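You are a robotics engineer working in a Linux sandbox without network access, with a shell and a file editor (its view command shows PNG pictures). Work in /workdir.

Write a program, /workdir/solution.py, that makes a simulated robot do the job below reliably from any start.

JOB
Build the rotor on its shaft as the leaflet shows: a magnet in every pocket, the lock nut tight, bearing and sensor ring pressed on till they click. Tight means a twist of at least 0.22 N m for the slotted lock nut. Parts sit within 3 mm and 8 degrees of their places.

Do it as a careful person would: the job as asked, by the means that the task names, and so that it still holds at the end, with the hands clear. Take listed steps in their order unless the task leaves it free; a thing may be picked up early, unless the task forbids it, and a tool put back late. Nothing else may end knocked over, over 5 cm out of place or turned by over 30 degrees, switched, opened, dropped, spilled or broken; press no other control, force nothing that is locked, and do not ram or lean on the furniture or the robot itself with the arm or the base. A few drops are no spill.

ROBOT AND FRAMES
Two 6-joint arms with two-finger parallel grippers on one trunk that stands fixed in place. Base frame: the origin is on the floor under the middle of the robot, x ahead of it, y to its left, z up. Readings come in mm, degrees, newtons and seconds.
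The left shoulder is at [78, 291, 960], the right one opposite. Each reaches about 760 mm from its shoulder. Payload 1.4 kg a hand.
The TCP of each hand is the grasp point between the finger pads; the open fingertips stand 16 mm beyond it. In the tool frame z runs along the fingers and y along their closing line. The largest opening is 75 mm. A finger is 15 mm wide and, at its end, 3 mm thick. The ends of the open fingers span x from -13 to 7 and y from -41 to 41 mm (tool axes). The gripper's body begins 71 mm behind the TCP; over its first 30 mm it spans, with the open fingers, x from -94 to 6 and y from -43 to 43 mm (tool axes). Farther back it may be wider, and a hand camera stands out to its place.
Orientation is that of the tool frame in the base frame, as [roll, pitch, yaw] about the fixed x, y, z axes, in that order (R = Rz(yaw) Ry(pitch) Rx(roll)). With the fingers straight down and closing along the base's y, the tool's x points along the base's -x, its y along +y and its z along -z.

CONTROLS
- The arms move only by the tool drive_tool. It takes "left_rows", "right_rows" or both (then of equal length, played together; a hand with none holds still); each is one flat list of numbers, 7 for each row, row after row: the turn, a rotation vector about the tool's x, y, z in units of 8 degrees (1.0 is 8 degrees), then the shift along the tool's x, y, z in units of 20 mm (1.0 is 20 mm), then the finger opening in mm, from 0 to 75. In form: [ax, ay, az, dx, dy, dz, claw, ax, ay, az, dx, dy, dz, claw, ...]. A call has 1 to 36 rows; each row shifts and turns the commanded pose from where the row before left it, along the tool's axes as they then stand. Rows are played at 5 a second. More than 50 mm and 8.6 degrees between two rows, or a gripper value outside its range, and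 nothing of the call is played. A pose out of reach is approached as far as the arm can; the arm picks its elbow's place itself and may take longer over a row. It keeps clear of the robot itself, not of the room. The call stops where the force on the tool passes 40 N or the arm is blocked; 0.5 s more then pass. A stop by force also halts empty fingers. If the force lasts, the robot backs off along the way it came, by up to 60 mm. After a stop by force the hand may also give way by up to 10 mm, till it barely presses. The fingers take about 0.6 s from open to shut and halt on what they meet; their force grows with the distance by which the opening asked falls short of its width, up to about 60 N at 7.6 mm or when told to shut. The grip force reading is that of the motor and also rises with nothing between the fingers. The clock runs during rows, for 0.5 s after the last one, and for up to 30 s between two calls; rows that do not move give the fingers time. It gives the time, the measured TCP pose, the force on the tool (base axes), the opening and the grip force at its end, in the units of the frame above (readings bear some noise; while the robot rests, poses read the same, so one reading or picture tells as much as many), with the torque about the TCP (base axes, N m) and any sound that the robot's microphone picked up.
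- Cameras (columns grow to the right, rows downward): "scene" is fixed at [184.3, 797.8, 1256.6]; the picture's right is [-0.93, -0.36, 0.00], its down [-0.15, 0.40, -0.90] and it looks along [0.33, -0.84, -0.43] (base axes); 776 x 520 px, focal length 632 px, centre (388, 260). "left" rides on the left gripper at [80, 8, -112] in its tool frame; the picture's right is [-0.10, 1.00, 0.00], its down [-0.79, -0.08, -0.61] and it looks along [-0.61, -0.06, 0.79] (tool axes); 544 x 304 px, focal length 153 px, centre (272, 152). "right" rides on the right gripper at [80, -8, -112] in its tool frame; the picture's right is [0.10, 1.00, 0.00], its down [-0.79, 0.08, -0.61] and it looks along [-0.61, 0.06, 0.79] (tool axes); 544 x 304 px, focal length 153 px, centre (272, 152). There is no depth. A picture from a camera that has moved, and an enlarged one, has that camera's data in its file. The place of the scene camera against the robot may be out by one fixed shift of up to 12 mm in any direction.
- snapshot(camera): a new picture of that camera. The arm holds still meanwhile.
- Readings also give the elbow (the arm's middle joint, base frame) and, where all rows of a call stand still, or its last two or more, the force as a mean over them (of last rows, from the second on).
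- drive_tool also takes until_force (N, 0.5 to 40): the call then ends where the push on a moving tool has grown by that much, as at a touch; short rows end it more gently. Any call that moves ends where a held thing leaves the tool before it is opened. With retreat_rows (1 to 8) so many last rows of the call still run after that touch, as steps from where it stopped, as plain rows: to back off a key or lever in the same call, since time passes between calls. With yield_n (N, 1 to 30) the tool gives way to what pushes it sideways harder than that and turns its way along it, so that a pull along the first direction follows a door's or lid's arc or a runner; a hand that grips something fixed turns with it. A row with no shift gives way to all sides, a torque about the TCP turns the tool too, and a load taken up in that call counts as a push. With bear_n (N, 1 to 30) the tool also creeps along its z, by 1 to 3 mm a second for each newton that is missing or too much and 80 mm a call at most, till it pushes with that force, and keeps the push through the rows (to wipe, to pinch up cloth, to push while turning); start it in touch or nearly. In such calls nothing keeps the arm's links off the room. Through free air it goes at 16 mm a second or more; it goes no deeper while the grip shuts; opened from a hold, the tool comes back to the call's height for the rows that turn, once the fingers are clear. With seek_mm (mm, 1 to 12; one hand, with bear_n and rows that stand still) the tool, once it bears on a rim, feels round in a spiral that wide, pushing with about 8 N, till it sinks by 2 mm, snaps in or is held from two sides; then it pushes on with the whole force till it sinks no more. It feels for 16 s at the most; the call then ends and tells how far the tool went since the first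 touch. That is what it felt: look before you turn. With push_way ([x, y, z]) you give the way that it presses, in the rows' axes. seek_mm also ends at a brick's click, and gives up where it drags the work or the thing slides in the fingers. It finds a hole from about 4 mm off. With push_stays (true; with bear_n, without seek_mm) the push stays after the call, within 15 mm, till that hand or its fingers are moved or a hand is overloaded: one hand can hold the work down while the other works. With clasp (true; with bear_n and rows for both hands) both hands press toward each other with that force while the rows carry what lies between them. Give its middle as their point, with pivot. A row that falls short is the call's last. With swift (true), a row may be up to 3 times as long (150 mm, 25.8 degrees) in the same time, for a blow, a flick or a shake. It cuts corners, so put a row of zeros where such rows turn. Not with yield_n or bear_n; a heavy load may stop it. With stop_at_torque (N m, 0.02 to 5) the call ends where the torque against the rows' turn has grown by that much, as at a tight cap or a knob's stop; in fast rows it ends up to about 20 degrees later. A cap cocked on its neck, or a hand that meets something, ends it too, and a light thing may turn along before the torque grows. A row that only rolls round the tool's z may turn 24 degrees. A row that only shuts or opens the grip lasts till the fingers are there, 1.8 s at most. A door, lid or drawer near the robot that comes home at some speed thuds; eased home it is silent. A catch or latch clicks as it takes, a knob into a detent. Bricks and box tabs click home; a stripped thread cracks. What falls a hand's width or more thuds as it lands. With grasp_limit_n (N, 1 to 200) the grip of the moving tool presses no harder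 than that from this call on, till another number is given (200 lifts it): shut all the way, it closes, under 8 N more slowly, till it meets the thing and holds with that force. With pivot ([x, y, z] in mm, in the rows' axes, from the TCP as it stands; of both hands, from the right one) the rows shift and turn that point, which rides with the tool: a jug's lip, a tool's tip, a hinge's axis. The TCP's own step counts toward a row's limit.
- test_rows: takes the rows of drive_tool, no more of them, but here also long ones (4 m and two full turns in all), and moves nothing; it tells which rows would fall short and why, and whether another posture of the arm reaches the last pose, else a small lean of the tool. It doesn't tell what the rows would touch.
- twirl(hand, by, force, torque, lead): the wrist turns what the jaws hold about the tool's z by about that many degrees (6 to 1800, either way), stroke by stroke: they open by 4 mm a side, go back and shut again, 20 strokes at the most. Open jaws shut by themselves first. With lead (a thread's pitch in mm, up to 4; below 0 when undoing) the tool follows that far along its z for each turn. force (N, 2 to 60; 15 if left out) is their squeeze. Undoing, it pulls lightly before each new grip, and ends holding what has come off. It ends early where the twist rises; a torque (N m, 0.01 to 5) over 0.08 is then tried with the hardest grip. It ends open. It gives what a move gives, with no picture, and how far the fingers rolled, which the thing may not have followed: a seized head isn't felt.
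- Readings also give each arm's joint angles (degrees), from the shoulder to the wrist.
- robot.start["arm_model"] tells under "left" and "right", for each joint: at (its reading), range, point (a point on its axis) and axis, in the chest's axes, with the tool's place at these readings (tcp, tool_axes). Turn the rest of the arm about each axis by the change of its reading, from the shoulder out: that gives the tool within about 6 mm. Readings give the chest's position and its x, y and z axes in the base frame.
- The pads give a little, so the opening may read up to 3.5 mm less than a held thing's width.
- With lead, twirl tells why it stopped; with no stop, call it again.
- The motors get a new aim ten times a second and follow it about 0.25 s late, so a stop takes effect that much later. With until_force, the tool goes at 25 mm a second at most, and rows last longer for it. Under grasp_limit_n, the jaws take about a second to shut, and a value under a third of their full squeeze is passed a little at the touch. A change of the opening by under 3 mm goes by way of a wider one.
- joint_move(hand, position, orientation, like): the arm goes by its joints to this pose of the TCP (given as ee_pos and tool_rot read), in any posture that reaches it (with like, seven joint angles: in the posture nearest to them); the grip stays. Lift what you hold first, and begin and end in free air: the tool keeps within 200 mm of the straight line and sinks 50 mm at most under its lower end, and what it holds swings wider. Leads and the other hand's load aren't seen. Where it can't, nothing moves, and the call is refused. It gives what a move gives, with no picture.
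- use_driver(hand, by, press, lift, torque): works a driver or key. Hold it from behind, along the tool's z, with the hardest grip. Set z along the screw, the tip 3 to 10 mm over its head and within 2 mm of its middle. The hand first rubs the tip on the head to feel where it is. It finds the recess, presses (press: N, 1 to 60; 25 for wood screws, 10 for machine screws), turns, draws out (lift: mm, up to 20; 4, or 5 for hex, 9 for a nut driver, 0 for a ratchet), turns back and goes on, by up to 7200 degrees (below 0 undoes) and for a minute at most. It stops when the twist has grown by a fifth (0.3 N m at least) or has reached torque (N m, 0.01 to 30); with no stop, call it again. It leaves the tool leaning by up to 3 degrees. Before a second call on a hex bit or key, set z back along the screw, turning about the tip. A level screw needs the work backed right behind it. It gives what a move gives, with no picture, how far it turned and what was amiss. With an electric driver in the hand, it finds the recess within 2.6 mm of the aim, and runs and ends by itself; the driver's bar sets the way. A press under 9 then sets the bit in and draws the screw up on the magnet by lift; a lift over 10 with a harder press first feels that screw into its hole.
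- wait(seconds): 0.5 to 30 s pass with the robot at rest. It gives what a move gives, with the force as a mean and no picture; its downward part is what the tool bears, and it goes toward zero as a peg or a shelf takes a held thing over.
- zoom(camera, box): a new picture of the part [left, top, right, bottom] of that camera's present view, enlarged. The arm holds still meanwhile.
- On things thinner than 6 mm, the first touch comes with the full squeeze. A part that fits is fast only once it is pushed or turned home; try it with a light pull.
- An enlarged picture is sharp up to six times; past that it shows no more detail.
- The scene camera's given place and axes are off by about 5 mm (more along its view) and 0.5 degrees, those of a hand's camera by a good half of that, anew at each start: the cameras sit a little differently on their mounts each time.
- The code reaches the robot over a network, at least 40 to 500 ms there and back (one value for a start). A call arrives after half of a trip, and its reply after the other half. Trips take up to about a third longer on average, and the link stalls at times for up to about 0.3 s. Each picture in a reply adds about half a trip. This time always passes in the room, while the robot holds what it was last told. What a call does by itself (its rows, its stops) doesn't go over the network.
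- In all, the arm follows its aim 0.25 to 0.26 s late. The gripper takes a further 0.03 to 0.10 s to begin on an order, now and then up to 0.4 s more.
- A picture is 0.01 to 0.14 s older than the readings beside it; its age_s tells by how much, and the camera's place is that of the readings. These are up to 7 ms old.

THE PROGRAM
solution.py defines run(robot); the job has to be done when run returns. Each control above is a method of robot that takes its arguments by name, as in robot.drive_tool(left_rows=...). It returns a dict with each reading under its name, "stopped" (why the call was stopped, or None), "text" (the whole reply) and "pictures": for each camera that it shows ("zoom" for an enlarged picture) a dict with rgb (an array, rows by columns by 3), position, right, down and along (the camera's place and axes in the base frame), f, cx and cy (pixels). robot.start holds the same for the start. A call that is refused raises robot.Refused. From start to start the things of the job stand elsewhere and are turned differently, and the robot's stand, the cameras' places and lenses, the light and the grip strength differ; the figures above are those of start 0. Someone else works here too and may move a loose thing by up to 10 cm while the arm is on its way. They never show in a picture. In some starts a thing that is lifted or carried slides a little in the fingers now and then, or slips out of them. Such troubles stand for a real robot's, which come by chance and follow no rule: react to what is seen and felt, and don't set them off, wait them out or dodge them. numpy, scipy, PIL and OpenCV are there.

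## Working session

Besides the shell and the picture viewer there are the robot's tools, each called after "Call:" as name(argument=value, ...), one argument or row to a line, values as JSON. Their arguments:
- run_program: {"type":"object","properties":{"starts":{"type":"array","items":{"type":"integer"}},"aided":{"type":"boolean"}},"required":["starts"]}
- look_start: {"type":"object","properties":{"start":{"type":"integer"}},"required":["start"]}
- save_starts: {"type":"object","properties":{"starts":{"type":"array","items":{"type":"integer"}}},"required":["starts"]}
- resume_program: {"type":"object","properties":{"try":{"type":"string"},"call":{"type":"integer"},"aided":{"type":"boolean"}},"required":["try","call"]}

Start 0 reads:
time_s: 0.0
left_ee_pos: [297.4, 156.1, 1030.6]
left_tool_rot: [-178.7, 1.0, 179.4]
left_contact_force: [0.2, 0.2, 0.5]
left_ft_torque: [-0.01, 0.0, -0.03]
left_gripper_width: 75.1
left_gripper_force: 0.0
left_joint angles: [26.8, 9.4, 0.0, 82.6, 86.5, 89.3, 26.2]
left_elbow: [116.9, 270.3, 1219.3]
right_ee_pos: [264.6, -457.9, 1022.2]
right_tool_rot: [-179.5, -0.7, 179.1]
right_contact_force: [-0.5, 0.2, 0.0]
right_ft_torque: [-0.03, 0.01, -0.01]
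right_gripper_width: 75.1
right_gripper_force: 0.0
right_joint angles: [-32.1, 5.9, 0.0, 88.9, 85.6, 90.8, -31.2]
right_elbow: [100.8, -322.2, 1222.9]
chest position: [-0.2, 0.1, 959.9]
chest axes: [[1.0, 0.0, 0.0], [0.0, 1.0, 0.0], [0.0, 0.0, 1.0]]
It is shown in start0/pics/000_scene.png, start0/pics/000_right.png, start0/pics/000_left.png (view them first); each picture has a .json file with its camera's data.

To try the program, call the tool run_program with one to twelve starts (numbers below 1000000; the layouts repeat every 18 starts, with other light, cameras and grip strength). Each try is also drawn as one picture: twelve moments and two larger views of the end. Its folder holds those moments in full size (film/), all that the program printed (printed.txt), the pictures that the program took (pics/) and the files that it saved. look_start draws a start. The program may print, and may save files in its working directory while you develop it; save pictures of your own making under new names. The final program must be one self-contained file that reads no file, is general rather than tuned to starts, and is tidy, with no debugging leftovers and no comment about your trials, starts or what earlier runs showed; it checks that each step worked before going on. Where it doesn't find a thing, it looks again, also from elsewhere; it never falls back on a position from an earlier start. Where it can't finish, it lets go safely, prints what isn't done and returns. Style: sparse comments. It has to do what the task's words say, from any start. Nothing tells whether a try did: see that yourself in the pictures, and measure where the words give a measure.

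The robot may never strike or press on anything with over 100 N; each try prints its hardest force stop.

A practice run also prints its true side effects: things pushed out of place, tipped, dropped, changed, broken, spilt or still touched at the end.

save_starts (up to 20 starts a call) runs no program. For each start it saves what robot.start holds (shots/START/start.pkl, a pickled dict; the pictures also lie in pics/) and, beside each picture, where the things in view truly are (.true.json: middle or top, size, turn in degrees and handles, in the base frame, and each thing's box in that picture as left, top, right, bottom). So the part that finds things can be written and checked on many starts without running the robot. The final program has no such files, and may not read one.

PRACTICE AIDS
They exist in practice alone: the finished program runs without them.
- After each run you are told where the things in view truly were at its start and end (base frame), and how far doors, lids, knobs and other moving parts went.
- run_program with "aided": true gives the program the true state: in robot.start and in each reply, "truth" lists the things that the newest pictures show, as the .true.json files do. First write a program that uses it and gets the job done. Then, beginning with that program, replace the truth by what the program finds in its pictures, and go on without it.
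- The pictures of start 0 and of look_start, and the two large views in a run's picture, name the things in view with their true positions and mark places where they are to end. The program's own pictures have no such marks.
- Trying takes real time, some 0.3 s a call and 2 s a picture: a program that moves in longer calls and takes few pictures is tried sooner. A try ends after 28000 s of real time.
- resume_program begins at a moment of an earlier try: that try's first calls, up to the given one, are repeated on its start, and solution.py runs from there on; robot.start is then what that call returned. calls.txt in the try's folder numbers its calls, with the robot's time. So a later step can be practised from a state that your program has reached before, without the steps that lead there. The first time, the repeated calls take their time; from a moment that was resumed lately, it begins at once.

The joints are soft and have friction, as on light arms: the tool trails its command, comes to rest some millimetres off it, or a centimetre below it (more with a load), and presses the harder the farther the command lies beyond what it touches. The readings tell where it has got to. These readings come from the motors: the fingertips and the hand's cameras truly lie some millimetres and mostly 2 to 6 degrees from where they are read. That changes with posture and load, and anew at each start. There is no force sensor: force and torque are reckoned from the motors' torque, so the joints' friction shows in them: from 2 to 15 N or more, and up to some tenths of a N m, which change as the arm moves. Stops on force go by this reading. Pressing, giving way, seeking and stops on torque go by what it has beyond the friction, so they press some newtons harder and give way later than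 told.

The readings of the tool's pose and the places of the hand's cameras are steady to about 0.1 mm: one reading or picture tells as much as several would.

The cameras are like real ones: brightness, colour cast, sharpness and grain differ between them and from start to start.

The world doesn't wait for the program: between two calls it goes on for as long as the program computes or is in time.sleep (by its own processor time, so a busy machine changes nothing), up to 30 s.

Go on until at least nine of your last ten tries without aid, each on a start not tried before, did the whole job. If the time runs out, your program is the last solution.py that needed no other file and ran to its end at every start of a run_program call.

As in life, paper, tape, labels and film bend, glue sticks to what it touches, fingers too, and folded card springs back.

```bash
cd /workdir; ls -laR . | head -50; cat start0/pics/*.json; nproc; free -g; python3 -V
```

```text
.:
total 16
drwxr-xr-x  4 agent agent 4096 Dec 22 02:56 .
drwxr-xr-x 22 root  root  4096 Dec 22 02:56 ..
drwxr-xr-x  2 agent agent 4096 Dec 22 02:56 pics
drwxr-xr-x  3 agent agent 4096 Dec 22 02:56 start0

./pics:
total 8
drwxr-xr-x 2 agent agent 4096 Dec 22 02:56 .
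drwxr-xr-x 4 agent agent 4096 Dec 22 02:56 ..

./start0:
total 12
drwxr-xr-x 3 agent agent 4096 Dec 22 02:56 .
drwxr-xr-x 4 agent agent 4096 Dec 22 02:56 ..
drwxr-xr-x 2 agent agent 4096 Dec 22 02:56 pics

./start0/pics:
total 960
drwxr-xr-x 2 agent agent   4096 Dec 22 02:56 .
drwxr-xr-x 3 agent agent   4096 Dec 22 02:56 ..
-rw-r--r-- 1 agent agent    197 Jan  1  1970 000_left.json
-rw-r--r-- 1 agent agent 200126 Jan  1  1970 000_left.png
-rw-r--r-- 1 agent agent    195 Jan  1  1970 000_right.json
-rw-r--r-- 1 agent agent 229307 Jan  1  1970 000_right.png
-rw-r--r-- 1 agent agent    196 Jan  1  1970 000_scene.json
-rw-r--r-- 1 agent agent 528550 Jan  1  1970 000_scene.png
{"position": [215.8, 167.1, 1140.5], "right": [0.1078, 0.994, -0.0198], "down": [0.7752, -0.0715, 0.6277], "along": [0.6226, -0.0829, -0.7782], "f": 153.3, "cx": 272.0, "cy": 152.0, "age_s": 0.125}{"position": [186.2, -462.6, 1134.4], "right": [-0.0822, 0.9966, -0.0075], "down": [0.7958, 0.0702, 0.6015], "along": [0.6, 0.0436, -0.7989], "f": 153.3, "cx": 272.0, "cy": 152.0, "age_s": 0.136}{"position": [184.3, 797.8, 1256.6], "right": [-0.9319, -0.3628, 0.0], "down": [-0.1544, 0.3965, -0.9049], "along": [0.3283, -0.8433, -0.4255], "f": 631.5, "cx": 388.0, "cy": 260.0, "age_s": 0.12}2
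               total        used        free      shared  buff/cache   available
Mem:               3           0           3           0           0           3
Swap:              0           0           0
Python 3.13.15
```

View /workdir/start0/pics/000_scene.png

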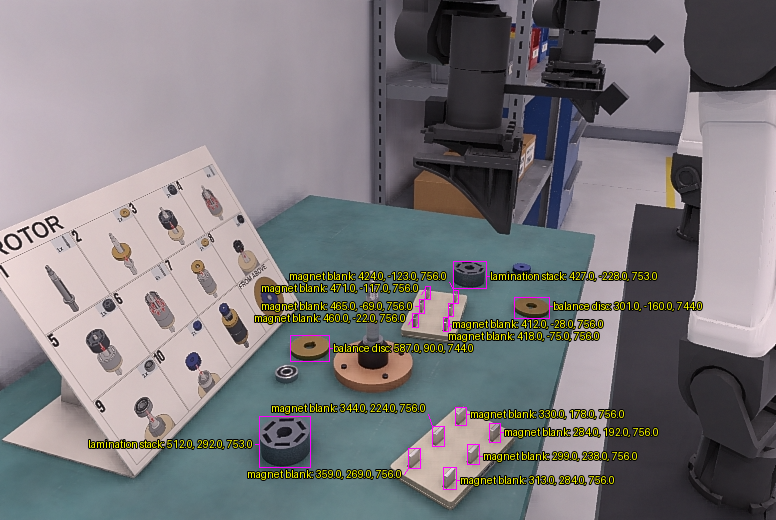

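View /workdir/start0/pics/000_right.png

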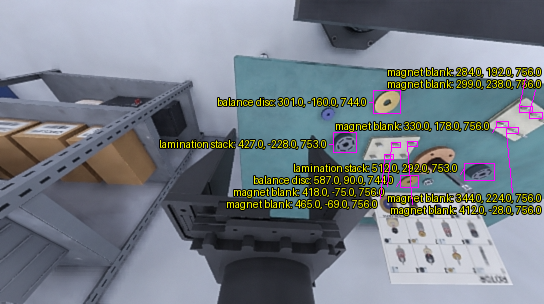

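View /workdir/start0/pics/000_left.png

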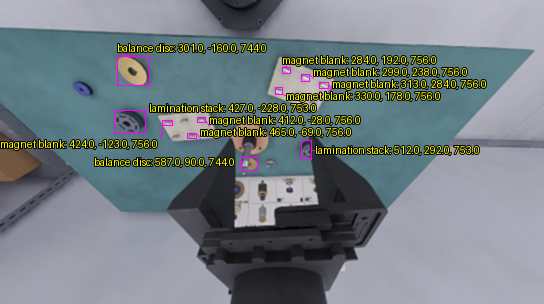

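Call:
save_starts(
  starts=[0,1,2,3,4,5,6,7,8,9,10,11,12,13,14,15,16,17],
)

```text
shots/0: start.pkl, pics/000_scene.true.json, pics/000_right.true.json, pics/000_left.true.json
shots/1: start.pkl, pics/000_scene.true.json, pics/000_right.true.json, pics/000_left.true.json
shots/2: start.pkl, pics/000_scene.true.json, pics/000_right.true.json, pics/000_left.true.json
shots/3: start.pkl, pics/000_scene.true.json, pics/000_right.true.json, pics/000_left.true.json
shots/4: start.pkl, pics/000_scene.true.json, pics/000_right.true.json, pics/000_left.true.json
shots/5: start.pkl, pics/000_scene.true.json, pics/000_right.true.json, pics/000_left.true.json
shots/6: start.pkl, pics/000_scene.true.json, pics/000_right.true.json, pics/000_left.true.json
shots/7: start.pkl, pics/000_scene.true.json, pics/000_right.true.json, pics/000_left.true.json
shots/8: start.pkl, pics/000_scene.true.json, pics/000_right.true.json, pics/000_left.true.json
shots/9: start.pkl, pics/000_scene.true.json, pics/000_right.true.json, pics/000_left.true.json
shots/10: start.pkl, pics/000_scene.true.json, pics/000_right.true.json, pics/000_left.true.json
shots/11: start.pkl, pics/000_scene.true.json, pics/000_right.true.json, pics/000_left.true.json
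shots/12: start.pkl, pics/000_scene.true.json, pics/000_right.true.json, pics/000_left.true.json
shots/13: start.pkl, pics/000_scene.true.json, pics/000_right.true.json, pics/000_left.true.json
shots/14: start.pkl, pics/000_scene.true.json, pics/000_right.true.json, pics/000_left.true.json
shots/15: start.pkl, pics/000_scene.true.json, pics/000_right.true.json, pics/000_left.true.json
shots/16: start.pkl, pics/000_scene.true.json, pics/000_right.true.json, pics/000_left.true.json
shots/17: start.pkl, pics/000_scene.true.json, pics/000_right.true.json, pics/000_left.true.json
```

Call:
look_start(
  start=1,
)

```text
time_s: 0.0
left_ee_pos: [253.7, 104.4, 1027.1]
left_tool_rot: [-179.9, 0.6, 179.2]
left_contact_force: [-0.4, 0.0, 0.7]
left_ft_torque: [-0.01, 0.01, 0.02]
left_gripper_width: 74.8
left_gripper_force: 0.0
left_joint angles: [39.7, 8.3, 0.0, 84.9, 86.4, 90.3, 38.9]
left_elbow: [105.1, 262.1, 1222.7]
right_ee_pos: [280.2, -179.7, 1026.1]
right_tool_rot: [179.2, -0.2, -179.4]
right_contact_force: [0.2, -0.4, 0.2]
right_ft_torque: [0.01, -0.01, 0.01]
right_gripper_width: 74.9
right_gripper_force: 0.0
right_joint angles: [24.1, 4.7, 0.0, 89.2, 86.0, 89.2, 23.5]
right_elbow: [98.4, -281.2, 1224.8]
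chest position: [0.1, 0.1, 960.0]
chest axes: [[1.0, 0.0, 0.0], [0.0, 1.0, 0.0], [0.0, 0.0, 1.0]]
pictures: runs/002_start1/pics/000_scene.png, runs/002_start1/pics/000_right.png, runs/002_start1/pics/000_left.png
```

```bash
cd /workdir; ls -R shots/0 runs; cat shots/0/pics/000_scene.true.json; python3 -c "
import pickle
s=pickle.load(open('shots/0/start.pkl','rb'))
for k,v in s.items():
    if k=='pictures':
        for c,p in v.items(): print(c,{a:(b if a!='rgb' else b.shape) for a,b in p.items()})
    else: print(k,repr(v))
"; pip list 2>/dev/null
```

```text
runs:
002_start1

runs/002_start1:
pics

runs/002_start1/pics:
000_left.json
000_left.png
000_right.json
000_right.png
000_scene.json
000_scene.png

shots/0:
pics
start.pkl

shots/0/pics:
000_left.json
000_left.png
000_left.true.json
000_right.json
000_right.png
000_right.true.json
000_scene.json
000_scene.png
000_scene.true.json
{"time_s": 0.0, "things": [{"name": "balance disc", "centre": [587.0, 90.0, 744.0], "size": [58.0, 58.0, 8.0], "yaw": -92.0, "tilt": 0, "foot_top_z": [740.0, 748.0], "box": [290, 335, 329, 361]}, {"name": "lamination stack", "centre": [512.0, 292.0, 753.0], "size": [58.0, 58.0, 26.0], "yaw": 83.0, "tilt": 0, "foot_top_z": [740.0, 766.0], "box": [259, 416, 310, 467]}, {"name": "magnet blank", "centre": [313.0, 284.0, 756.0], "size": [5.0, 17.0, 24.0], "yaw": -18.0, "tilt": 0, "foot_top_z": [744.0, 768.0], "box": [443, 467, 456, 489]}, {"name": "magnet blank", "centre": [299.0, 238.0, 756.0], "size": [5.0, 17.0, 24.0], "yaw": -18.0, "tilt": 0, "foot_top_z": [744.0, 768.0], "box": [467, 444, 479, 464]}, {"name": "magnet blank", "centre": [284.0, 192.0, 756.0], "size": [5.0, 17.0, 24.0], "yaw": -18.0, "tilt": 0, "foot_top_z": [744.0, 768.0], "box": [489, 423, 500, 442]}, {"name": "magnet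 blank", "centre": [359.0, 269.0, 756.0], "size": [5.0, 17.0, 24.0], "yaw": -18.0, "tilt": 0, "foot_top_z": [744.0, 768.0], "box": [408, 448, 420, 468]}, {"name": "magnet blank", "centre": [344.0, 224.0, 756.0], "size": [5.0, 17.0, 24.0], "yaw": -18.0, "tilt": 0, "foot_top_z": [744.0, 768.0], "box": [432, 426, 444, 446]}, {"name": "magnet blank", "centre": [330.0, 178.0, 756.0], "size": [5.0, 17.0, 24.0], "yaw": -18.0, "tilt": 0, "foot_top_z": [744.0, 768.0], "box": [455, 407, 466, 425]}, {"name": "lamination stack", "centre": [427.0, -228.0, 753.0], "size": [58.0, 58.0, 26.0], "yaw": -92.0, "tilt": 0, "foot_top_z": [740.0, 766.0], "box": [453, 261, 486, 288]}, {"name": "magnet blank", "centre": [412.0, -28.0, 756.0], "size": [5.0, 17.0, 24.0], "yaw": 7.0, "tilt": 0, "foot_top_z": [744.0, 768.0], "box": [443, 317, 448, 331]}, {"name": "magnet blank", "centre": [418.0, -75.0, 756.0], "size": [5.0, 17.0, 24.0], "yaw": 7.0, "tilt": 0, "foot_top_z": [744.0, 768.0], "box": [448, 303, 453, 316]}, {"name": "magnet blank", "centre": [424.0, -123.0, 756.0], "size": [5.0, 17.0, 24.0], "yaw": 7.0, "tilt": 0, "foot_top_z": [744.0, 768.0], "box": [453, 290, 458, 303]}, {"name": "magnet blank", "centre": [460.0, -22.0, 756.0], "size": [5.0, 17.0, 24.0], "yaw": 7.0, "tilt": 0, "foot_top_z": [744.0, 768.0], "box": [412, 313, 418, 327]}, {"name": "magnet blank", "centre": [465.0, -69.0, 756.0], "size": [5.0, 17.0, 24.0], "yaw": 7.0, "tilt": 0, "foot_top_z": [744.0, 768.0], "box": [419, 299, 424, 313]}, {"name": "magnet blank", "centre": [471.0, -117.0, 756.0], "size": [5.0, 17.0, 24.0], "yaw": 7.0, "tilt": 0, "foot_top_z": [744.0, 768.0], "box": [425, 286, 430, 299]}, {"name": "balance disc", "centre": [301.0, -160.0, 744.0], "size": [58.0, 58.0, 8.0], "yaw": 87.0, "tilt": 0, "foot_top_z":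 [740.0, 748.0], "box": [514, 297, 549, 318]}]}stopped None
text 'time_s: 0.0\nleft_ee_pos: [297.4, 156.1, 1030.6]\nleft_tool_rot: [-178.7, 1.0, 179.4]\nleft_contact_force: [0.2, 0.2, 0.5]\nleft_ft_torque: [-0.01, 0.0, -0.03]\nleft_gripper_width: 75.1\nleft_gripper_force: 0.0\nleft_joint angles: [26.8, 9.4, 0.0, 82.6, 86.5, 89.3, 26.2]\nleft_elbow: [116.9, 270.3, 1219.3]\nright_ee_pos: [264.6, -457.9, 1022.2]\nright_tool_rot: [-179.5, -0.7, 179.1]\nright_contact_force: [-0.5, 0.2, 0.0]\nright_ft_torque: [-0.03, 0.01, -0.01]\nright_gripper_width: 75.1\nright_gripper_force: 0.0\nright_joint angles: [-32.1, 5.9, 0.0, 88.9, 85.6, 90.8, -31.2]\nright_elbow: [100.8, -322.2, 1222.9]\nchest position: [-0.2, 0.1, 959.9]\nchest axes: [[1.0, 0.0, 0.0], [0.0, 1.0, 0.0], [0.0, 0.0, 1.0]]'
time_s 0.0
left_ee_pos [297.4, 156.1, 1030.6]
left_tool_rot [-178.7, 1.0, 179.4]
left_contact_force [0.2, 0.2, 0.5]
left_ft_torque [-0.01, 0.0, -0.03]
left_gripper_width 75.1
left_gripper_force 0.0
left_joint angles [26.8, 9.4, 0.0, 82.6, 86.5, 89.3, 26.2]
left_elbow [116.9, 270.3, 1219.3]
right_ee_pos [264.6, -457.9, 1022.2]
right_tool_rot [-179.5, -0.7, 179.1]
right_contact_force [-0.5, 0.2, 0.0]
right_ft_torque [-0.03, 0.01, -0.01]
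right_gripper_width 75.1
right_gripper_force 0.0
right_joint angles [-32.1, 5.9, 0.0, 88.9, 85.6, 90.8, -31.2]
right_elbow [100.8, -322.2, 1222.9]
chest position [-0.2, 0.1, 959.9]
chest axes [[1.0, 0.0, 0.0], [0.0, 1.0, 0.0], [0.0, 0.0, 1.0]]
scene {'position': array([ 184.3,  797.8, 1256.6]), 'right': array([-0.9319, -0.3628,  0.    ]), 'down': array([-0.1544,  0.3965, -0.9049]), 'along': array([ 0.3283, -0.8433, -0.4255]), 'f': 631.5, 'cx': 388.0, 'cy': 260.0, 'age_s': 0.12, 'rgb': (520, 776, 3)}
right {'position': array([ 186.2, -462.6, 1134.4]), 'right': array([-0.0822,  0.9966, -0.0075]), 'down': array([0.7958, 0.0702, 0.6015]), 'along': array([ 0.6   ,  0.0436, -0.7989]), 'f': 153.3, 'cx': 272.0, 'cy': 152.0, 'age_s': 0.136, 'rgb': (304, 544, 3)}
left {'position': array([ 215.8,  167.1, 1140.5]), 'right': array([ 0.1078,  0.994 , -0.0198]), 'down': array([ 0.7752, -0.0715,  0.6277]), 'along': array([ 0.6226, -0.0829, -0.7782]), 'f': 153.3, 'cx': 272.0, 'cy': 152.0, 'age_s': 0.125, 'rgb': (304, 544, 3)}
arm_model {'left': {'at': [26.79, 9.42, 0.0, 82.61, 86.52, 89.32, 26.18], 'range': [[-148.0, 173.0], [-88.0, 118.0], [0.0, 0.0], [2.0, 175.0], [-88.0, 88.0], [2.0, 178.0], [-118.0, 118.0]], 'point': [[60.0, 300.0, -40.9], [77.8, 291.0, 0.0], [77.8, 291.0, 0.0], [116.4, 271.5, 260.4], [336.9, 160.1, 311.7], [373.8, 141.5, 238.7], [339.2, 158.6, 202.5]], 'axis': [[0.0, 0.0, -1.0], [0.4508, 0.8926, 0.0], [0.0, 0.0, 0.0], [0.4508, 0.8926, 0.0], [0.4508, 0.8926, 0.0], [0.8924, -0.4506, 0.0252], [-0.0172, 0.022, 0.9996]], 'slides': [False, False, False, False, False, False, False], 'tcp': [297.4, 156.1, 70.7], 'tool_axes': [[-0.9998, 0.0107, -0.0174], [0.0111, 0.9997, -0.0219], [0.0172, -0.022, -0.9996]]}, 'right': {'at': [-32.06, 5.92, 0.0, 88.87, 85.59, 90.83, -31.15],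 'range': [[-148.0, 173.0], [-88.0, 118.0], [0.0, 0.0], [2.0, 175.0], [-88.0, 88.0], [2.0, 178.0], [-118.0, 118.0]], 'point': [[60.0, -300.0, -40.9], [77.0, -310.6, 0.0], [77.0, -310.6, 0.0], [100.0, -325.0, 262.6], [311.2, -457.3, 302.0], [344.2, -478.0, 227.7], [310.3, -457.4, 192.7]], 'axis': [[0.0, 0.0, 1.0], [0.5308, 0.8475, 0.0], [0.0, 0.0, 0.0], [0.5308, 0.8475, 0.0], [0.5308, 0.8475, 0.0], [-0.8475, 0.5308, 0.0065], [-0.0132, -0.0088, -0.9999]], 'slides': [False, False, False, False, False, False, False], 'tcp': [264.6, -457.8, 62.2], 'tool_axes': [[-0.9998, 0.0158, 0.013], [0.0157, 0.9998, -0.009], [-0.0132, -0.0088, -0.9999]]}}
```

View /workdir/runs/002_start1/pics/000_scene.png

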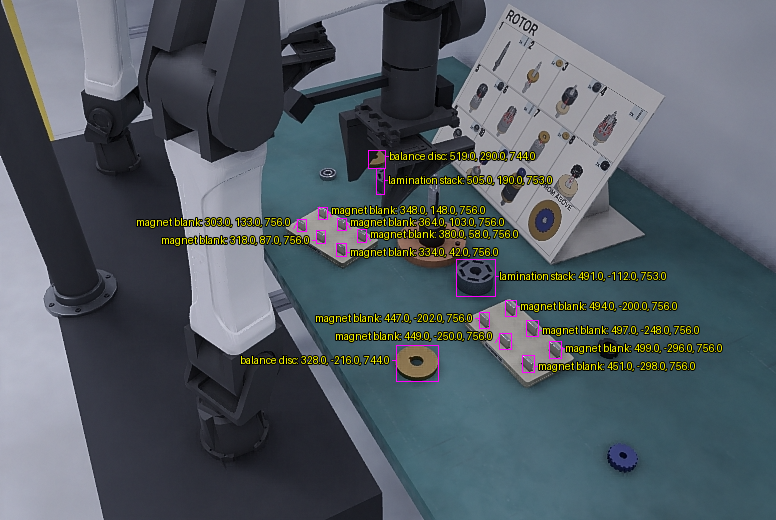

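```bash
cd /workdir; mkdir -p v; python3 -c "
import pickle,numpy as np,cv2,json
from PIL import Image
ims=[]
for i in range(18):
    s=pickle.load(open(f'shots/{i}/start.pkl','rb'))
    p=s['pictures']['scene']
    print(i,p['position'],p['along'],p['f'],p['rgb'].shape,s['pictures']['left']['f'],s['left_ee_pos'],s['right_ee_pos'],s['chest position'])
    im=p['rgb'].copy(); cv2.putText(im,str(i),(10,40),0,1.2,(255,0,0),2); ims.append(im)
for k in range(2):
    m=np.vstack([np.hstack(ims[k*9+r*3:k*9+r*3+3]) for r in range(3)])
    Image.fromarray(m).resize((1862,1248),Image.LANCZOS).save(f'v/m{k}.png')
names=set()
for i in range(18):
  for c in ('scene','left','right'):
    for t in json.load(open(f'shots/{i}/pics/000_{c}.true.json'))['things']: names.add((t['name'],tuple(t['size']),tuple(t['foot_top_z'])))
print(sorted(names))
"; python3 -c "import scipy,cv2,numpy;print(scipy.__version__,cv2.__version__,numpy.__version__)"; which gcc g++ cc; python3 -m pip list 2>/dev/null; ls $(python3 -c "import numpy,os;print(os.path.dirname(os.path.dirname(numpy.__file__)))")
```

```text
0 [ 184.3  797.8 1256.6] [ 0.3283 -0.8433 -0.4255] 631.5 (520, 776, 3) 153.3 [297.4, 156.1, 1030.6] [264.6, -457.9, 1022.2] [-0.2, 0.1, 959.9]
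1 [  -9.5 -771.4 1452.7] [ 0.3607  0.6831 -0.635 ] 686.7 (520, 776, 3) 153.3 [253.7, 104.4, 1027.1] [280.2, -179.7, 1026.1] [0.1, 0.1, 960.0]
2 [ 288.8  -63.3 1823.3] [ 0.1802  0.1411 -0.9735] 592.9 (520, 776, 3) 153.3 [304.2, 250.9, 1026.7] [397.5, -300.7, 882.8] [0.0, 0.0, 960.0]
3 [ 154.6 -225.3 1853.2] [ 0.2075  0.2441 -0.9473] 649.8 (520, 776, 3) 153.3 [301.3, 150.3, 1026.7] [265.9, -458.1, 1023.4] [-0.0, 0.2, 959.8]
4 [ 210.5  -53.  1917.4] [ 0.1862  0.1531 -0.9705] 656.8 (520, 776, 3) 153.3 [243.1, 479.2, 1023.8] [280.3, -440.2, 1021.8] [-0.1, 0.1, 959.9]
5 [ 184.4 -124.6 1829.4] [ 0.238   0.0885 -0.9672] 586.1 (520, 776, 3) 153.3 [307.5, 301.6, 1021.2] [216.0, -497.0, 1023.3] [0.2, -0.2, 960.1]
6 [ 193.  -559.6 1693.3] [ 0.2633  0.5237 -0.8102] 714.3 (520, 776, 3) 153.3 [286.3, 429.4, 1024.5] [237.0, -491.1, 1024.4] [0.2, 0.1, 960.2]
7 [ 306.4  155.7 1806.3] [ 0.1424 -0.2417 -0.9599] 670.0 (520, 776, 3) 153.3 [306.6, 297.0, 1022.7] [309.9, -243.7, 1026.0] [-0.1, -0.0, 960.1]
8 [  63.5 -201.3 1824.2] [ 0.3976  0.1286 -0.9085] 714.3 (520, 776, 3) 153.3 [299.0, 153.6, 1026.4] [262.7, -83.8, 1024.6] [0.1, 0.1, 960.0]
9 [ 157.9 -262.9 1808.5] [ 0.2259  0.3268 -0.9177] 615.6 (520, 776, 3) 153.3 [256.1, 467.8, 1023.0] [268.0, -455.4, 1023.4] [0.0, -0.1, 959.9]
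10 [ 165.5 -278.3 1819.9] [ 0.3041  0.2542 -0.9181] 661.0 (520, 776, 3) 153.3 [306.8, 303.0, 1022.4] [229.3, -489.1, 1024.9] [0.1, -0.2, 960.0]
11 [  85.3  869.8 1157.2] [ 0.3813 -0.8646 -0.3271] 586.8 (520, 776, 3) 153.3 [291.8, 166.4, 1026.4] [397.5, -301.7, 882.7] [0.1, 0.2, 960.0]
12 [ 240.  -101.6 1872.6] [ 0.2563  0.1258 -0.9584] 714.3 (520, 776, 3) 153.3 [242.0, 481.1, 1022.4] [280.2, -439.2, 1022.3] [0.1, 0.2, 960.0]
13 [  94.6  118.  1820.1] [ 0.3135 -0.2036 -0.9275] 635.3 (520, 776, 3) 153.3 [257.2, 470.4, 1022.8] [269.2, -456.2, 1023.6] [0.0, -0.0, 959.9]
14 [  65.1  227.6 1838.5] [ 0.335  -0.085  -0.9384] 604.0 (520, 776, 3) 153.3 [232.5, 496.9, 1024.7] [397.7, -302.6, 883.2] [0.1, 0.1, 959.9]
15 [ 125.7 -162.5 1816.4] [ 0.2777  0.1286 -0.952 ] 624.8 (520, 776, 3) 153.3 [298.9, 156.9, 1027.4] [265.7, -457.8, 1022.3] [0.1, -0.1, 959.8]
16 [  76.   161.5 1896.8] [ 0.4044 -0.1043 -0.9086] 714.3 (520, 776, 3) 153.3 [273.7, 447.7, 1023.1] [279.5, -179.4, 1026.7] [0.1, -0.1, 959.9]
17 [ 254.7  258.3 1842. ] [ 0.243  -0.2746 -0.9303] 714.3 (520, 776, 3) 153.3 [271.8, 449.9, 1022.4] [255.5, -476.7, 1029.4] [0.2, -0.1, 960.0]
[('balance disc', (58.0, 58.0, 8.0), (740.0, 748.0)), ('lamination stack', (58.0, 58.0, 26.0), (740.0, 766.0)), ('magnet blank', (5.0, 17.0, 24.0), (744.0, 768.0)), ('rotor bearing', (32.0, 32.0, 10.0), (740.0, 750.0)), ('slotted lock nut', (30.0, 30.0, 11.0), (740.0, 751.0))]
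1.16.1 4.12.0 2.3.5
OpenGL
PIL
__pycache__
absl
absl_py-2.2.2.dist-info
etils
etils-1.12.0.dist-info
fsspec
fsspec-2024.12.0.dist-info
glfw
glfw-2.10.0.dist-info
importlib_resources
importlib_resources-6.4.4.dist-info
mujoco
mujoco-3.10.0.dist-info
mujoco.libs
numpy
numpy-2.3.5.dist-info
numpy.libs
pillow-12.3.0.dist-info
pillow.libs
pyopengl-3.1.10.dist-info
scipy
scipy-1.16.1.dist-info
scipy.libs
typing_extensions-4.15.0.dist-info
typing_extensions.py
zipp
zipp-3.21.0.dist-infowhich: no gcc in (/usr/local/sbin:/usr/local/bin:/usr/sbin:/usr/bin:/sbin:/bin)
which: no g++ in (/usr/local/sbin:/usr/local/bin:/usr/sbin:/usr/bin:/sbin:/bin)
which: no cc in (/usr/local/sbin:/usr/local/bin:/usr/sbin:/usr/bin:/sbin:/bin)
```

View /workdir/v/m0.png

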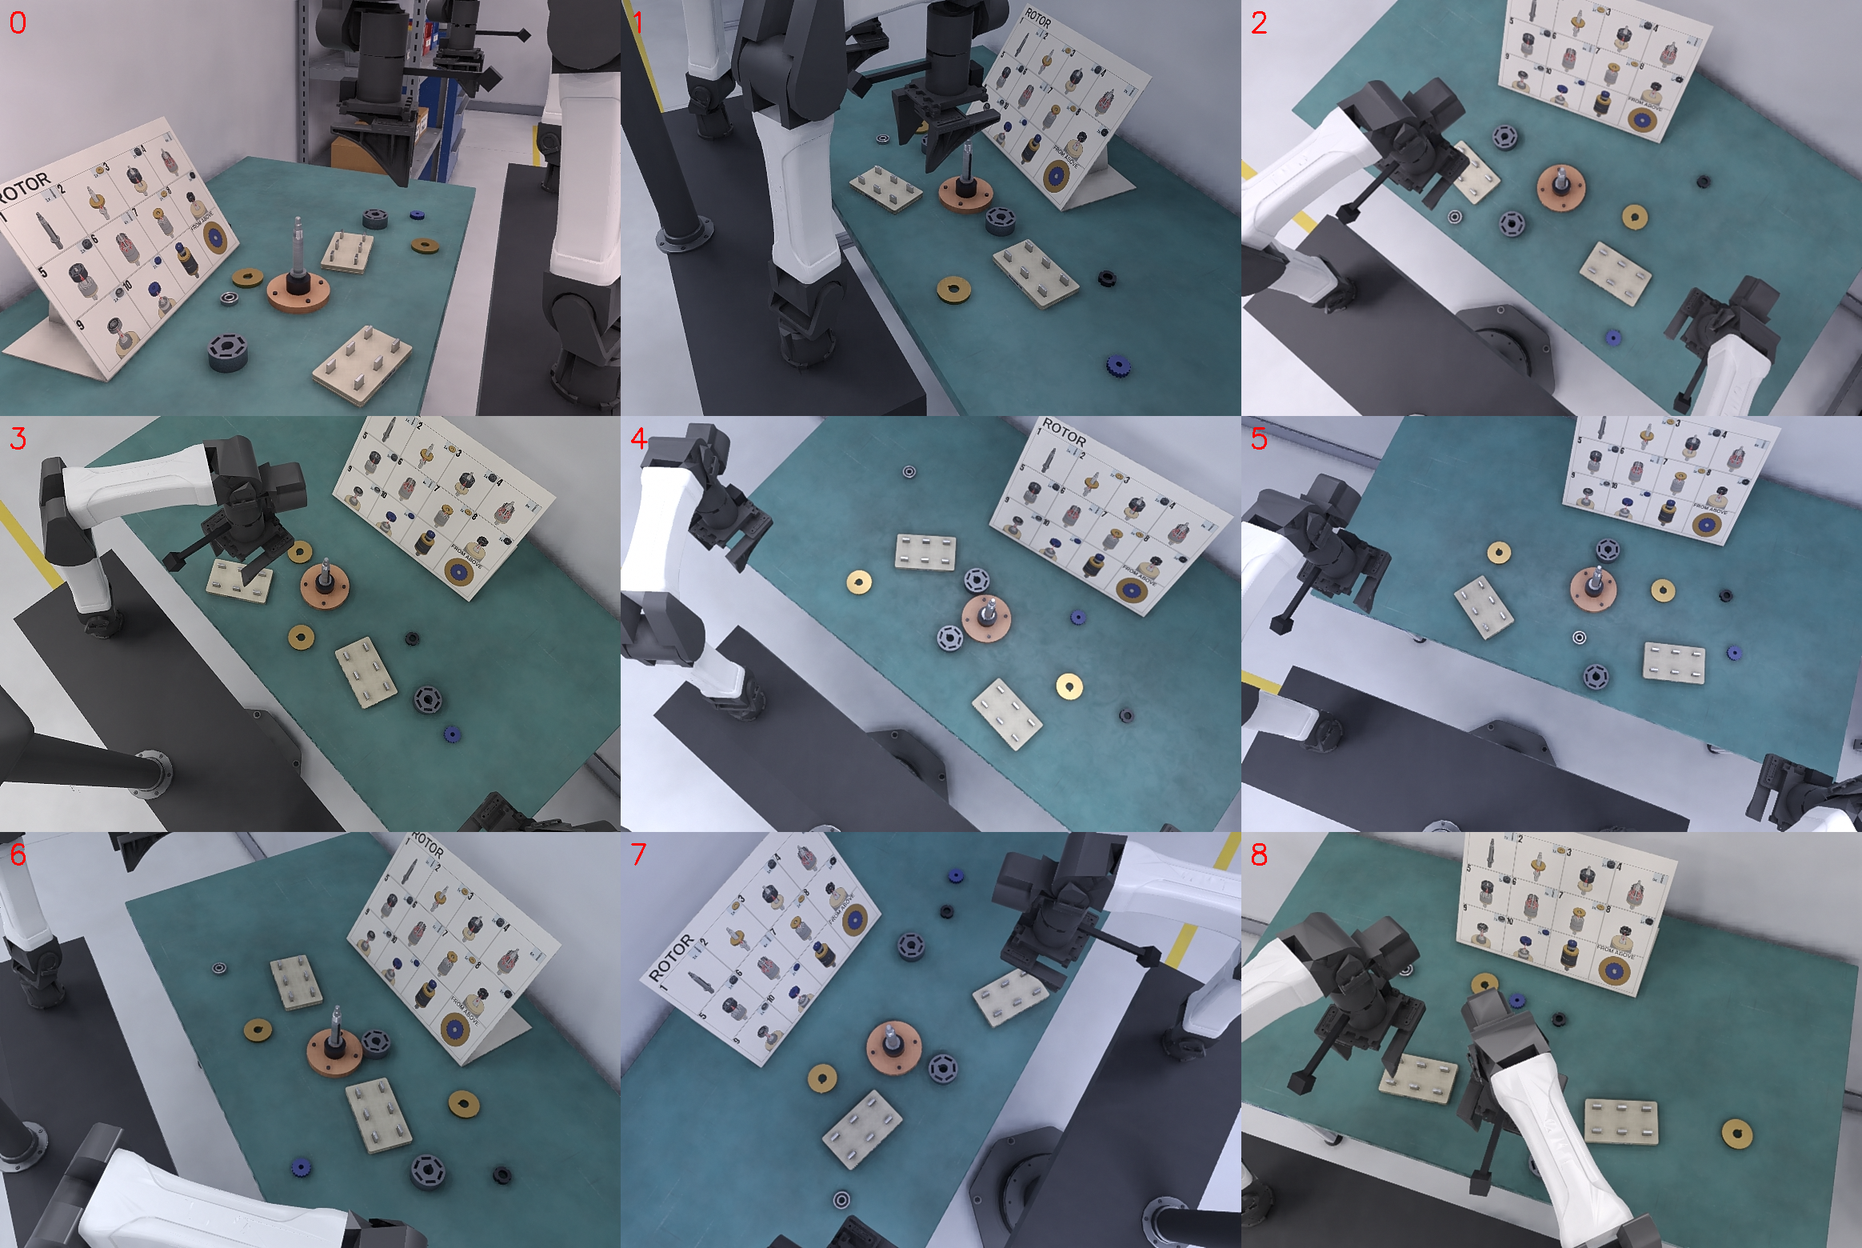

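View /workdir/v/m1.png

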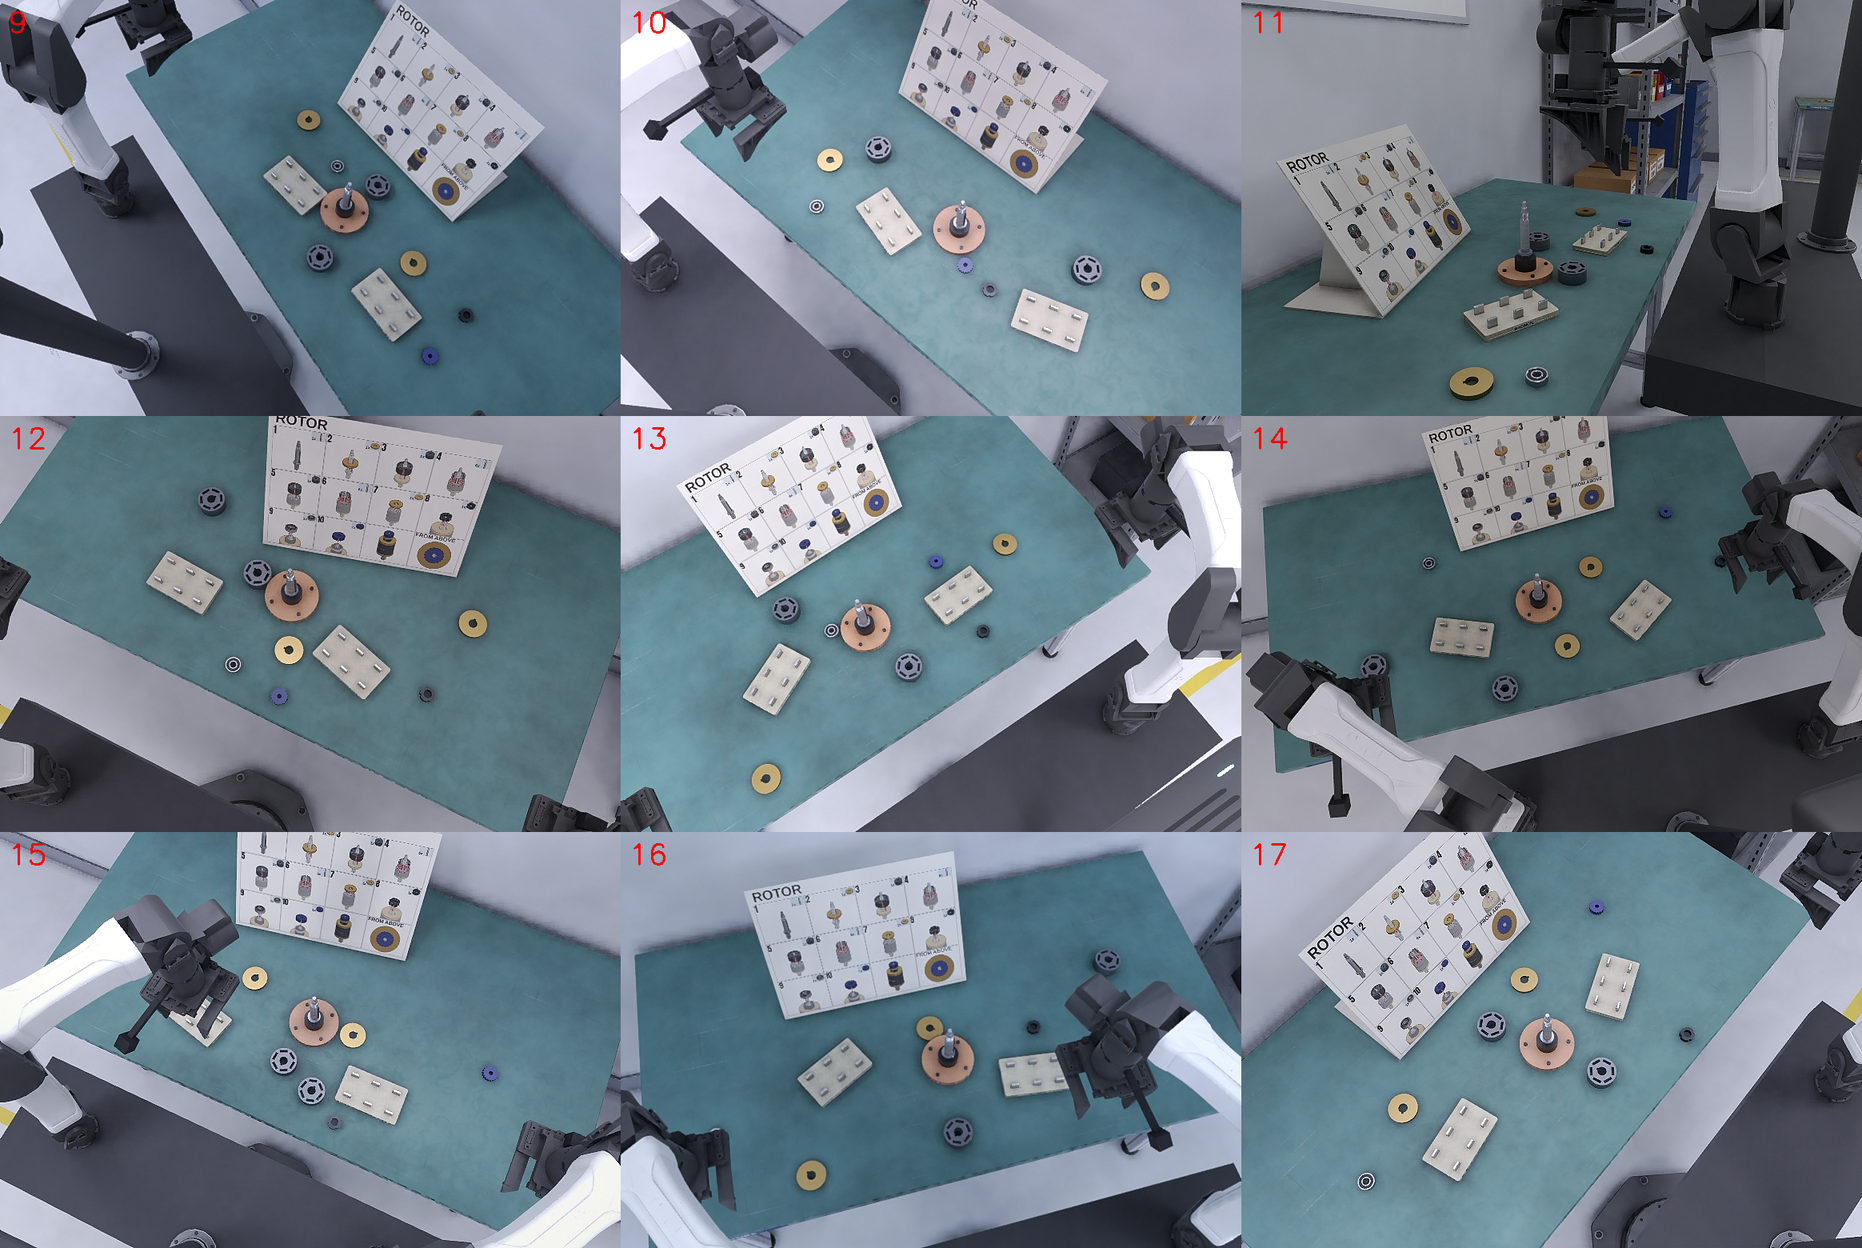

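```bash
cd /workdir; cat > solution.py <<'EOF'
import numpy as np
from PIL import Image
def run(robot):
    print(robot.start.get('truth'))
    print([a for a in dir(robot) if not a.startswith('_')])
    for box in ([0,140,310,480],[0,200,140,340],[90,170,220,300],[160,150,290,280],[60,290,190,420],[110,340,240,470],[180,220,310,370],[320,260,430,400],[250,325,350,395],[245,405,345,475],[440,245,560,325],[390,395,520,510]):
        r=robot.zoom(camera='scene',box=box)
        p=r['pictures']['zoom']
        print(box,p['rgb'].shape,{k:v for k,v in p.items() if k!='rgb'})
    print(r['text'])
    print(r.keys())
EOF
```

```text
(no output)
```

Call:
run_program(
  starts=[0],
  aided=true,
)

```text
start 0: the program ran to its end; ended at 2 s after 12 calls; force stops 0; side effects: none; picture: runs/003_start0/film.png
truly, at the start (base frame, mm): balance disc middle [587.0, 90.0, 744.0], turned -92.0 degrees; lamination stack middle [512.0, 292.0, 753.0], turned 83.0 degrees; magnet blank middle [313.0, 284.0, 756.0], turned -18.0 degrees; magnet blank middle [299.0, 238.0, 756.0], turned -18.0 degrees; magnet blank middle [284.0, 192.0, 756.0], turned -18.0 degrees; magnet blank middle [359.0, 269.0, 756.0], turned -18.0 degrees; magnet blank middle [344.0, 224.0, 756.0], turned -18.0 degrees; magnet blank middle [330.0, 178.0, 756.0], turned -18.0 degrees; lamination stack middle [427.0, -228.0, 753.0], turned -92.0 degrees; magnet blank middle [412.0, -28.0, 756.0], turned 7.0 degrees; magnet blank middle [418.0, -75.0, 756.0], turned 7.0 degrees; magnet blank middle [424.0, -123.0, 756.0], turned 7.0 degrees; magnet blank middle [460.0, -22.0, 756.0], turned 7.0 degrees; magnet blank middle [465.0, -69.0, 756.0], turned 7.0 degrees; magnet blank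 middle [471.0, -117.0, 756.0], turned 7.0 degrees; balance disc middle [301.0, -160.0, 744.0], turned 87.0 degrees
truly, at the end (base frame, mm): balance disc middle [587.0, 90.0, 744.0], turned -92.0 degrees; lamination stack middle [512.0, 292.0, 753.0], turned 83.0 degrees; magnet blank middle [313.0, 284.0, 756.0], turned -18.0 degrees; magnet blank middle [299.0, 238.0, 756.0], turned -18.0 degrees; magnet blank middle [284.0, 192.0, 756.0], turned -18.0 degrees; magnet blank middle [359.0, 269.0, 756.0], turned -18.0 degrees; magnet blank middle [344.0, 224.0, 756.0], turned -18.0 degrees; magnet blank middle [330.0, 178.0, 756.0], turned -18.0 degrees; lamination stack middle [427.0, -228.0, 753.0], turned -92.0 degrees; magnet blank middle [412.0, -28.0, 756.0], turned 7.0 degrees; magnet blank middle [418.0, -75.0, 756.0], turned 7.0 degrees; magnet blank middle [424.0, -123.0, 756.0], turned 7.0 degrees; magnet blank middle [460.0, -22.0, 756.0], turned 7.0 degrees; magnet blank middle [465.0, -69.0, 756.0], turned 7.0 degrees; magnet blank middle [471.0, -117.0, 756.0], turned 7.0 degrees; balance disc middle [301.0, -160.0, 744.0], turned 87.0 degrees
ght': array([-0.9319, -0.3628,  0.    ]), 'down': array([-0.1544,  0.3965, -0.9049]), 'along': array([ 0.3283, -0.8433, -0.4255]), 'f': 2526.0, 'cx': 1040.0, 'cy': 440.0, 'age_s': 0.139}
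[60, 290, 190, 420] (520, 776, 3) {'position': array([ 184.3,  797.8, 1256.6]), 'right': array([-0.9319, -0.3628,  0.    ]), 'down': array([-0.1544,  0.3965, -0.9049]), 'along': array([ 0.3283, -0.8433, -0.4255]), 'f': 2526.0, 'cx': 1440.0, 'cy': -120.0, 'age_s': 0.123}
[110, 340, 240, 470] (520, 776, 3) {'position': array([ 184.3,  797.8, 1256.6]), 'right': array([-0.9319, -0.3628,  0.    ]), 'down': array([-0.1544,  0.3965, -0.9049]), 'along': array([ 0.3283, -0.8433, -0.4255]), 'f': 2526.0, 'cx': 1240.0, 'cy': -320.0, 'age_s': 0.117}
[180, 220, 310, 370] (520, 776, 3) {'position': array([ 184.3,  797.8, 1256.6]), 'right': array([-0.9319, -0.3628,  0.    ]), 'down': array([-0.1544,  0.3965, -0.9049]), 'along': array([ 0.3283, -0.8433, -0.4255]), 'f': 2189.2, 'cx': 883.7, 'cy': 138.7, 'age_s': 0.134}
[320, 260, 430, 400] (520, 776, 3) {'position': array([ 184.3,  797.8, 1256.6]), 'right': array([-0.9319, -0.3628,  0.    ]), 'down': array([-0.1544,  0.3965, -0.9049]), 'along': array([ 0.3283, -0.8433, -0.4255]), 'f': 2345.6, 'cx': 436.3, 'cy': 0.0, 'age_s': 0.108}
[250, 325, 350, 395] (520, 776, 3) {'position': array([ 184.3,  797.8, 1256.6]), 'right': array([-0.9319, -0.3628,  0.    ]), 'down': array([-0.1544,  0.3965, -0.9049]), 'along': array([ 0.3283, -0.8433, -0.4255]), 'f': 4691.2, 'cx': 1041.7, 'cy': -482.9, 'age_s': 0.135}
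[245, 405, 345, 475] (520, 776, 3) {'position': array([ 184.3,  797.8, 1256.6]), 'right': array([-0.9319, -0.3628,  0.    ]), 'down': array([-0.1544,  0.3965, -0.9049]), 'along': array([ 0.3283, -0.8433, -0.4255]), 'f': 4691.2, 'cx': 1078.9, 'cy': -1077.1, 'age_s': 0.116}
[440, 245, 560, 325] (520, 776, 3) {'position': array([ 184.3,  797.8, 1256.6]), 'right': array([-0.9319, -0.3628,  0.    ]), 'down': array([-0.1544,  0.3965, -0.9049]), 'along': array([ 0.3283, -0.8433, -0.4255]), 'f': 4083.7, 'cx': -336.3, 'cy': 98.3, 'age_s': 0.133}
[390, 395, 520, 510] (520, 776, 3) {'position': array([ 184.3,  797.8, 1256.6]), 'right': array([-0.9319, -0.3628,  0.    ]), 'down': array([-0.1544,  0.3965, -0.9049]), 'along': array([ 0.3283, -0.8433, -0.4255]), 'f': 2855.5, 'cx': 85.0, 'cy': -610.4, 'age_s': 0.137}
4.52 times; it has an f, cx and cy of its own
dict_keys(['stopped', 'text', '4.52 times; it has an f, cx and cy of its own', 'truth', 'pictures'])
```

```bash
cd /workdir; ls runs/003_start0 runs/003_start0/pics; head -c 1500 runs/003_start0/printed.txt | tail -c 100; grep -n "^\['" runs/003_start0/printed.txt; cat runs/003_start0/calls.txt; python3 -c "
from PIL import Image
import numpy as np,glob
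fs=sorted(glob.glob('runs/003_start0/pics/*zoom*.png'));print(fs)
ims=[np.array(Image.open(f).convert('RGB')) for f in fs]
Image.fromarray(np.vstack([np.hstack(ims[1:3]),np.hstack([ims[3],ims[4]]),np.hstack([ims[5],ims[6]])])).save('v/a.png')
Image.fromarray(np.vstack([np.hstack(ims[7:9]),np.hstack([ims[9],ims[10]]),np.hstack([ims[11],ims[0]])])).save('v/b.png')
"
```

```text
runs/003_start0:
calls.txt
film
film.png
pics
printed.txt
solution.py

runs/003_start0/pics:
000_left.json
000_left.png
000_right.json
000_right.png
000_scene.json
000_scene.png
001_zoom.json
001_zoom.png
002_zoom.json
002_zoom.png
003_zoom.json
003_zoom.png
004_zoom.json
004_zoom.png
005_zoom.json
005_zoom.png
006_zoom.json
006_zoom.png
007_zoom.json
007_zoom.png
008_zoom.json
008_zoom.png
009_zoom.json
009_zoom.png
010_zoom.json
010_zoom.png
011_zoom.json
011_zoom.png
012_zoom.json
012_zoom.png
 [744.0, 768.0]}, {'name': 'magnet blank', 'centre': [418.0, -75.0, 756.0], 'size': [5.0, 17.0, 24.02:['Refused', 'start']
1 0.1 s zoom
2 0.2 s zoom
3 0.4 s zoom
4 0.6 s zoom
5 0.7 s zoom
6 0.9 s zoom
7 1.0 s zoom
8 1.1 s zoom
9 1.3 s zoom
10 1.5 s zoom
11 1.6 s zoom
12 1.8 s zoom
['runs/003_start0/pics/001_zoom.png', 'runs/003_start0/pics/002_zoom.png', 'runs/003_start0/pics/003_zoom.png', 'runs/003_start0/pics/004_zoom.png', 'runs/003_start0/pics/005_zoom.png', 'runs/003_start0/pics/006_zoom.png', 'runs/003_start0/pics/007_zoom.png', 'runs/003_start0/pics/008_zoom.png', 'runs/003_start0/pics/009_zoom.png', 'runs/003_start0/pics/010_zoom.png', 'runs/003_start0/pics/011_zoom.png', 'runs/003_start0/pics/012_zoom.png']
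```

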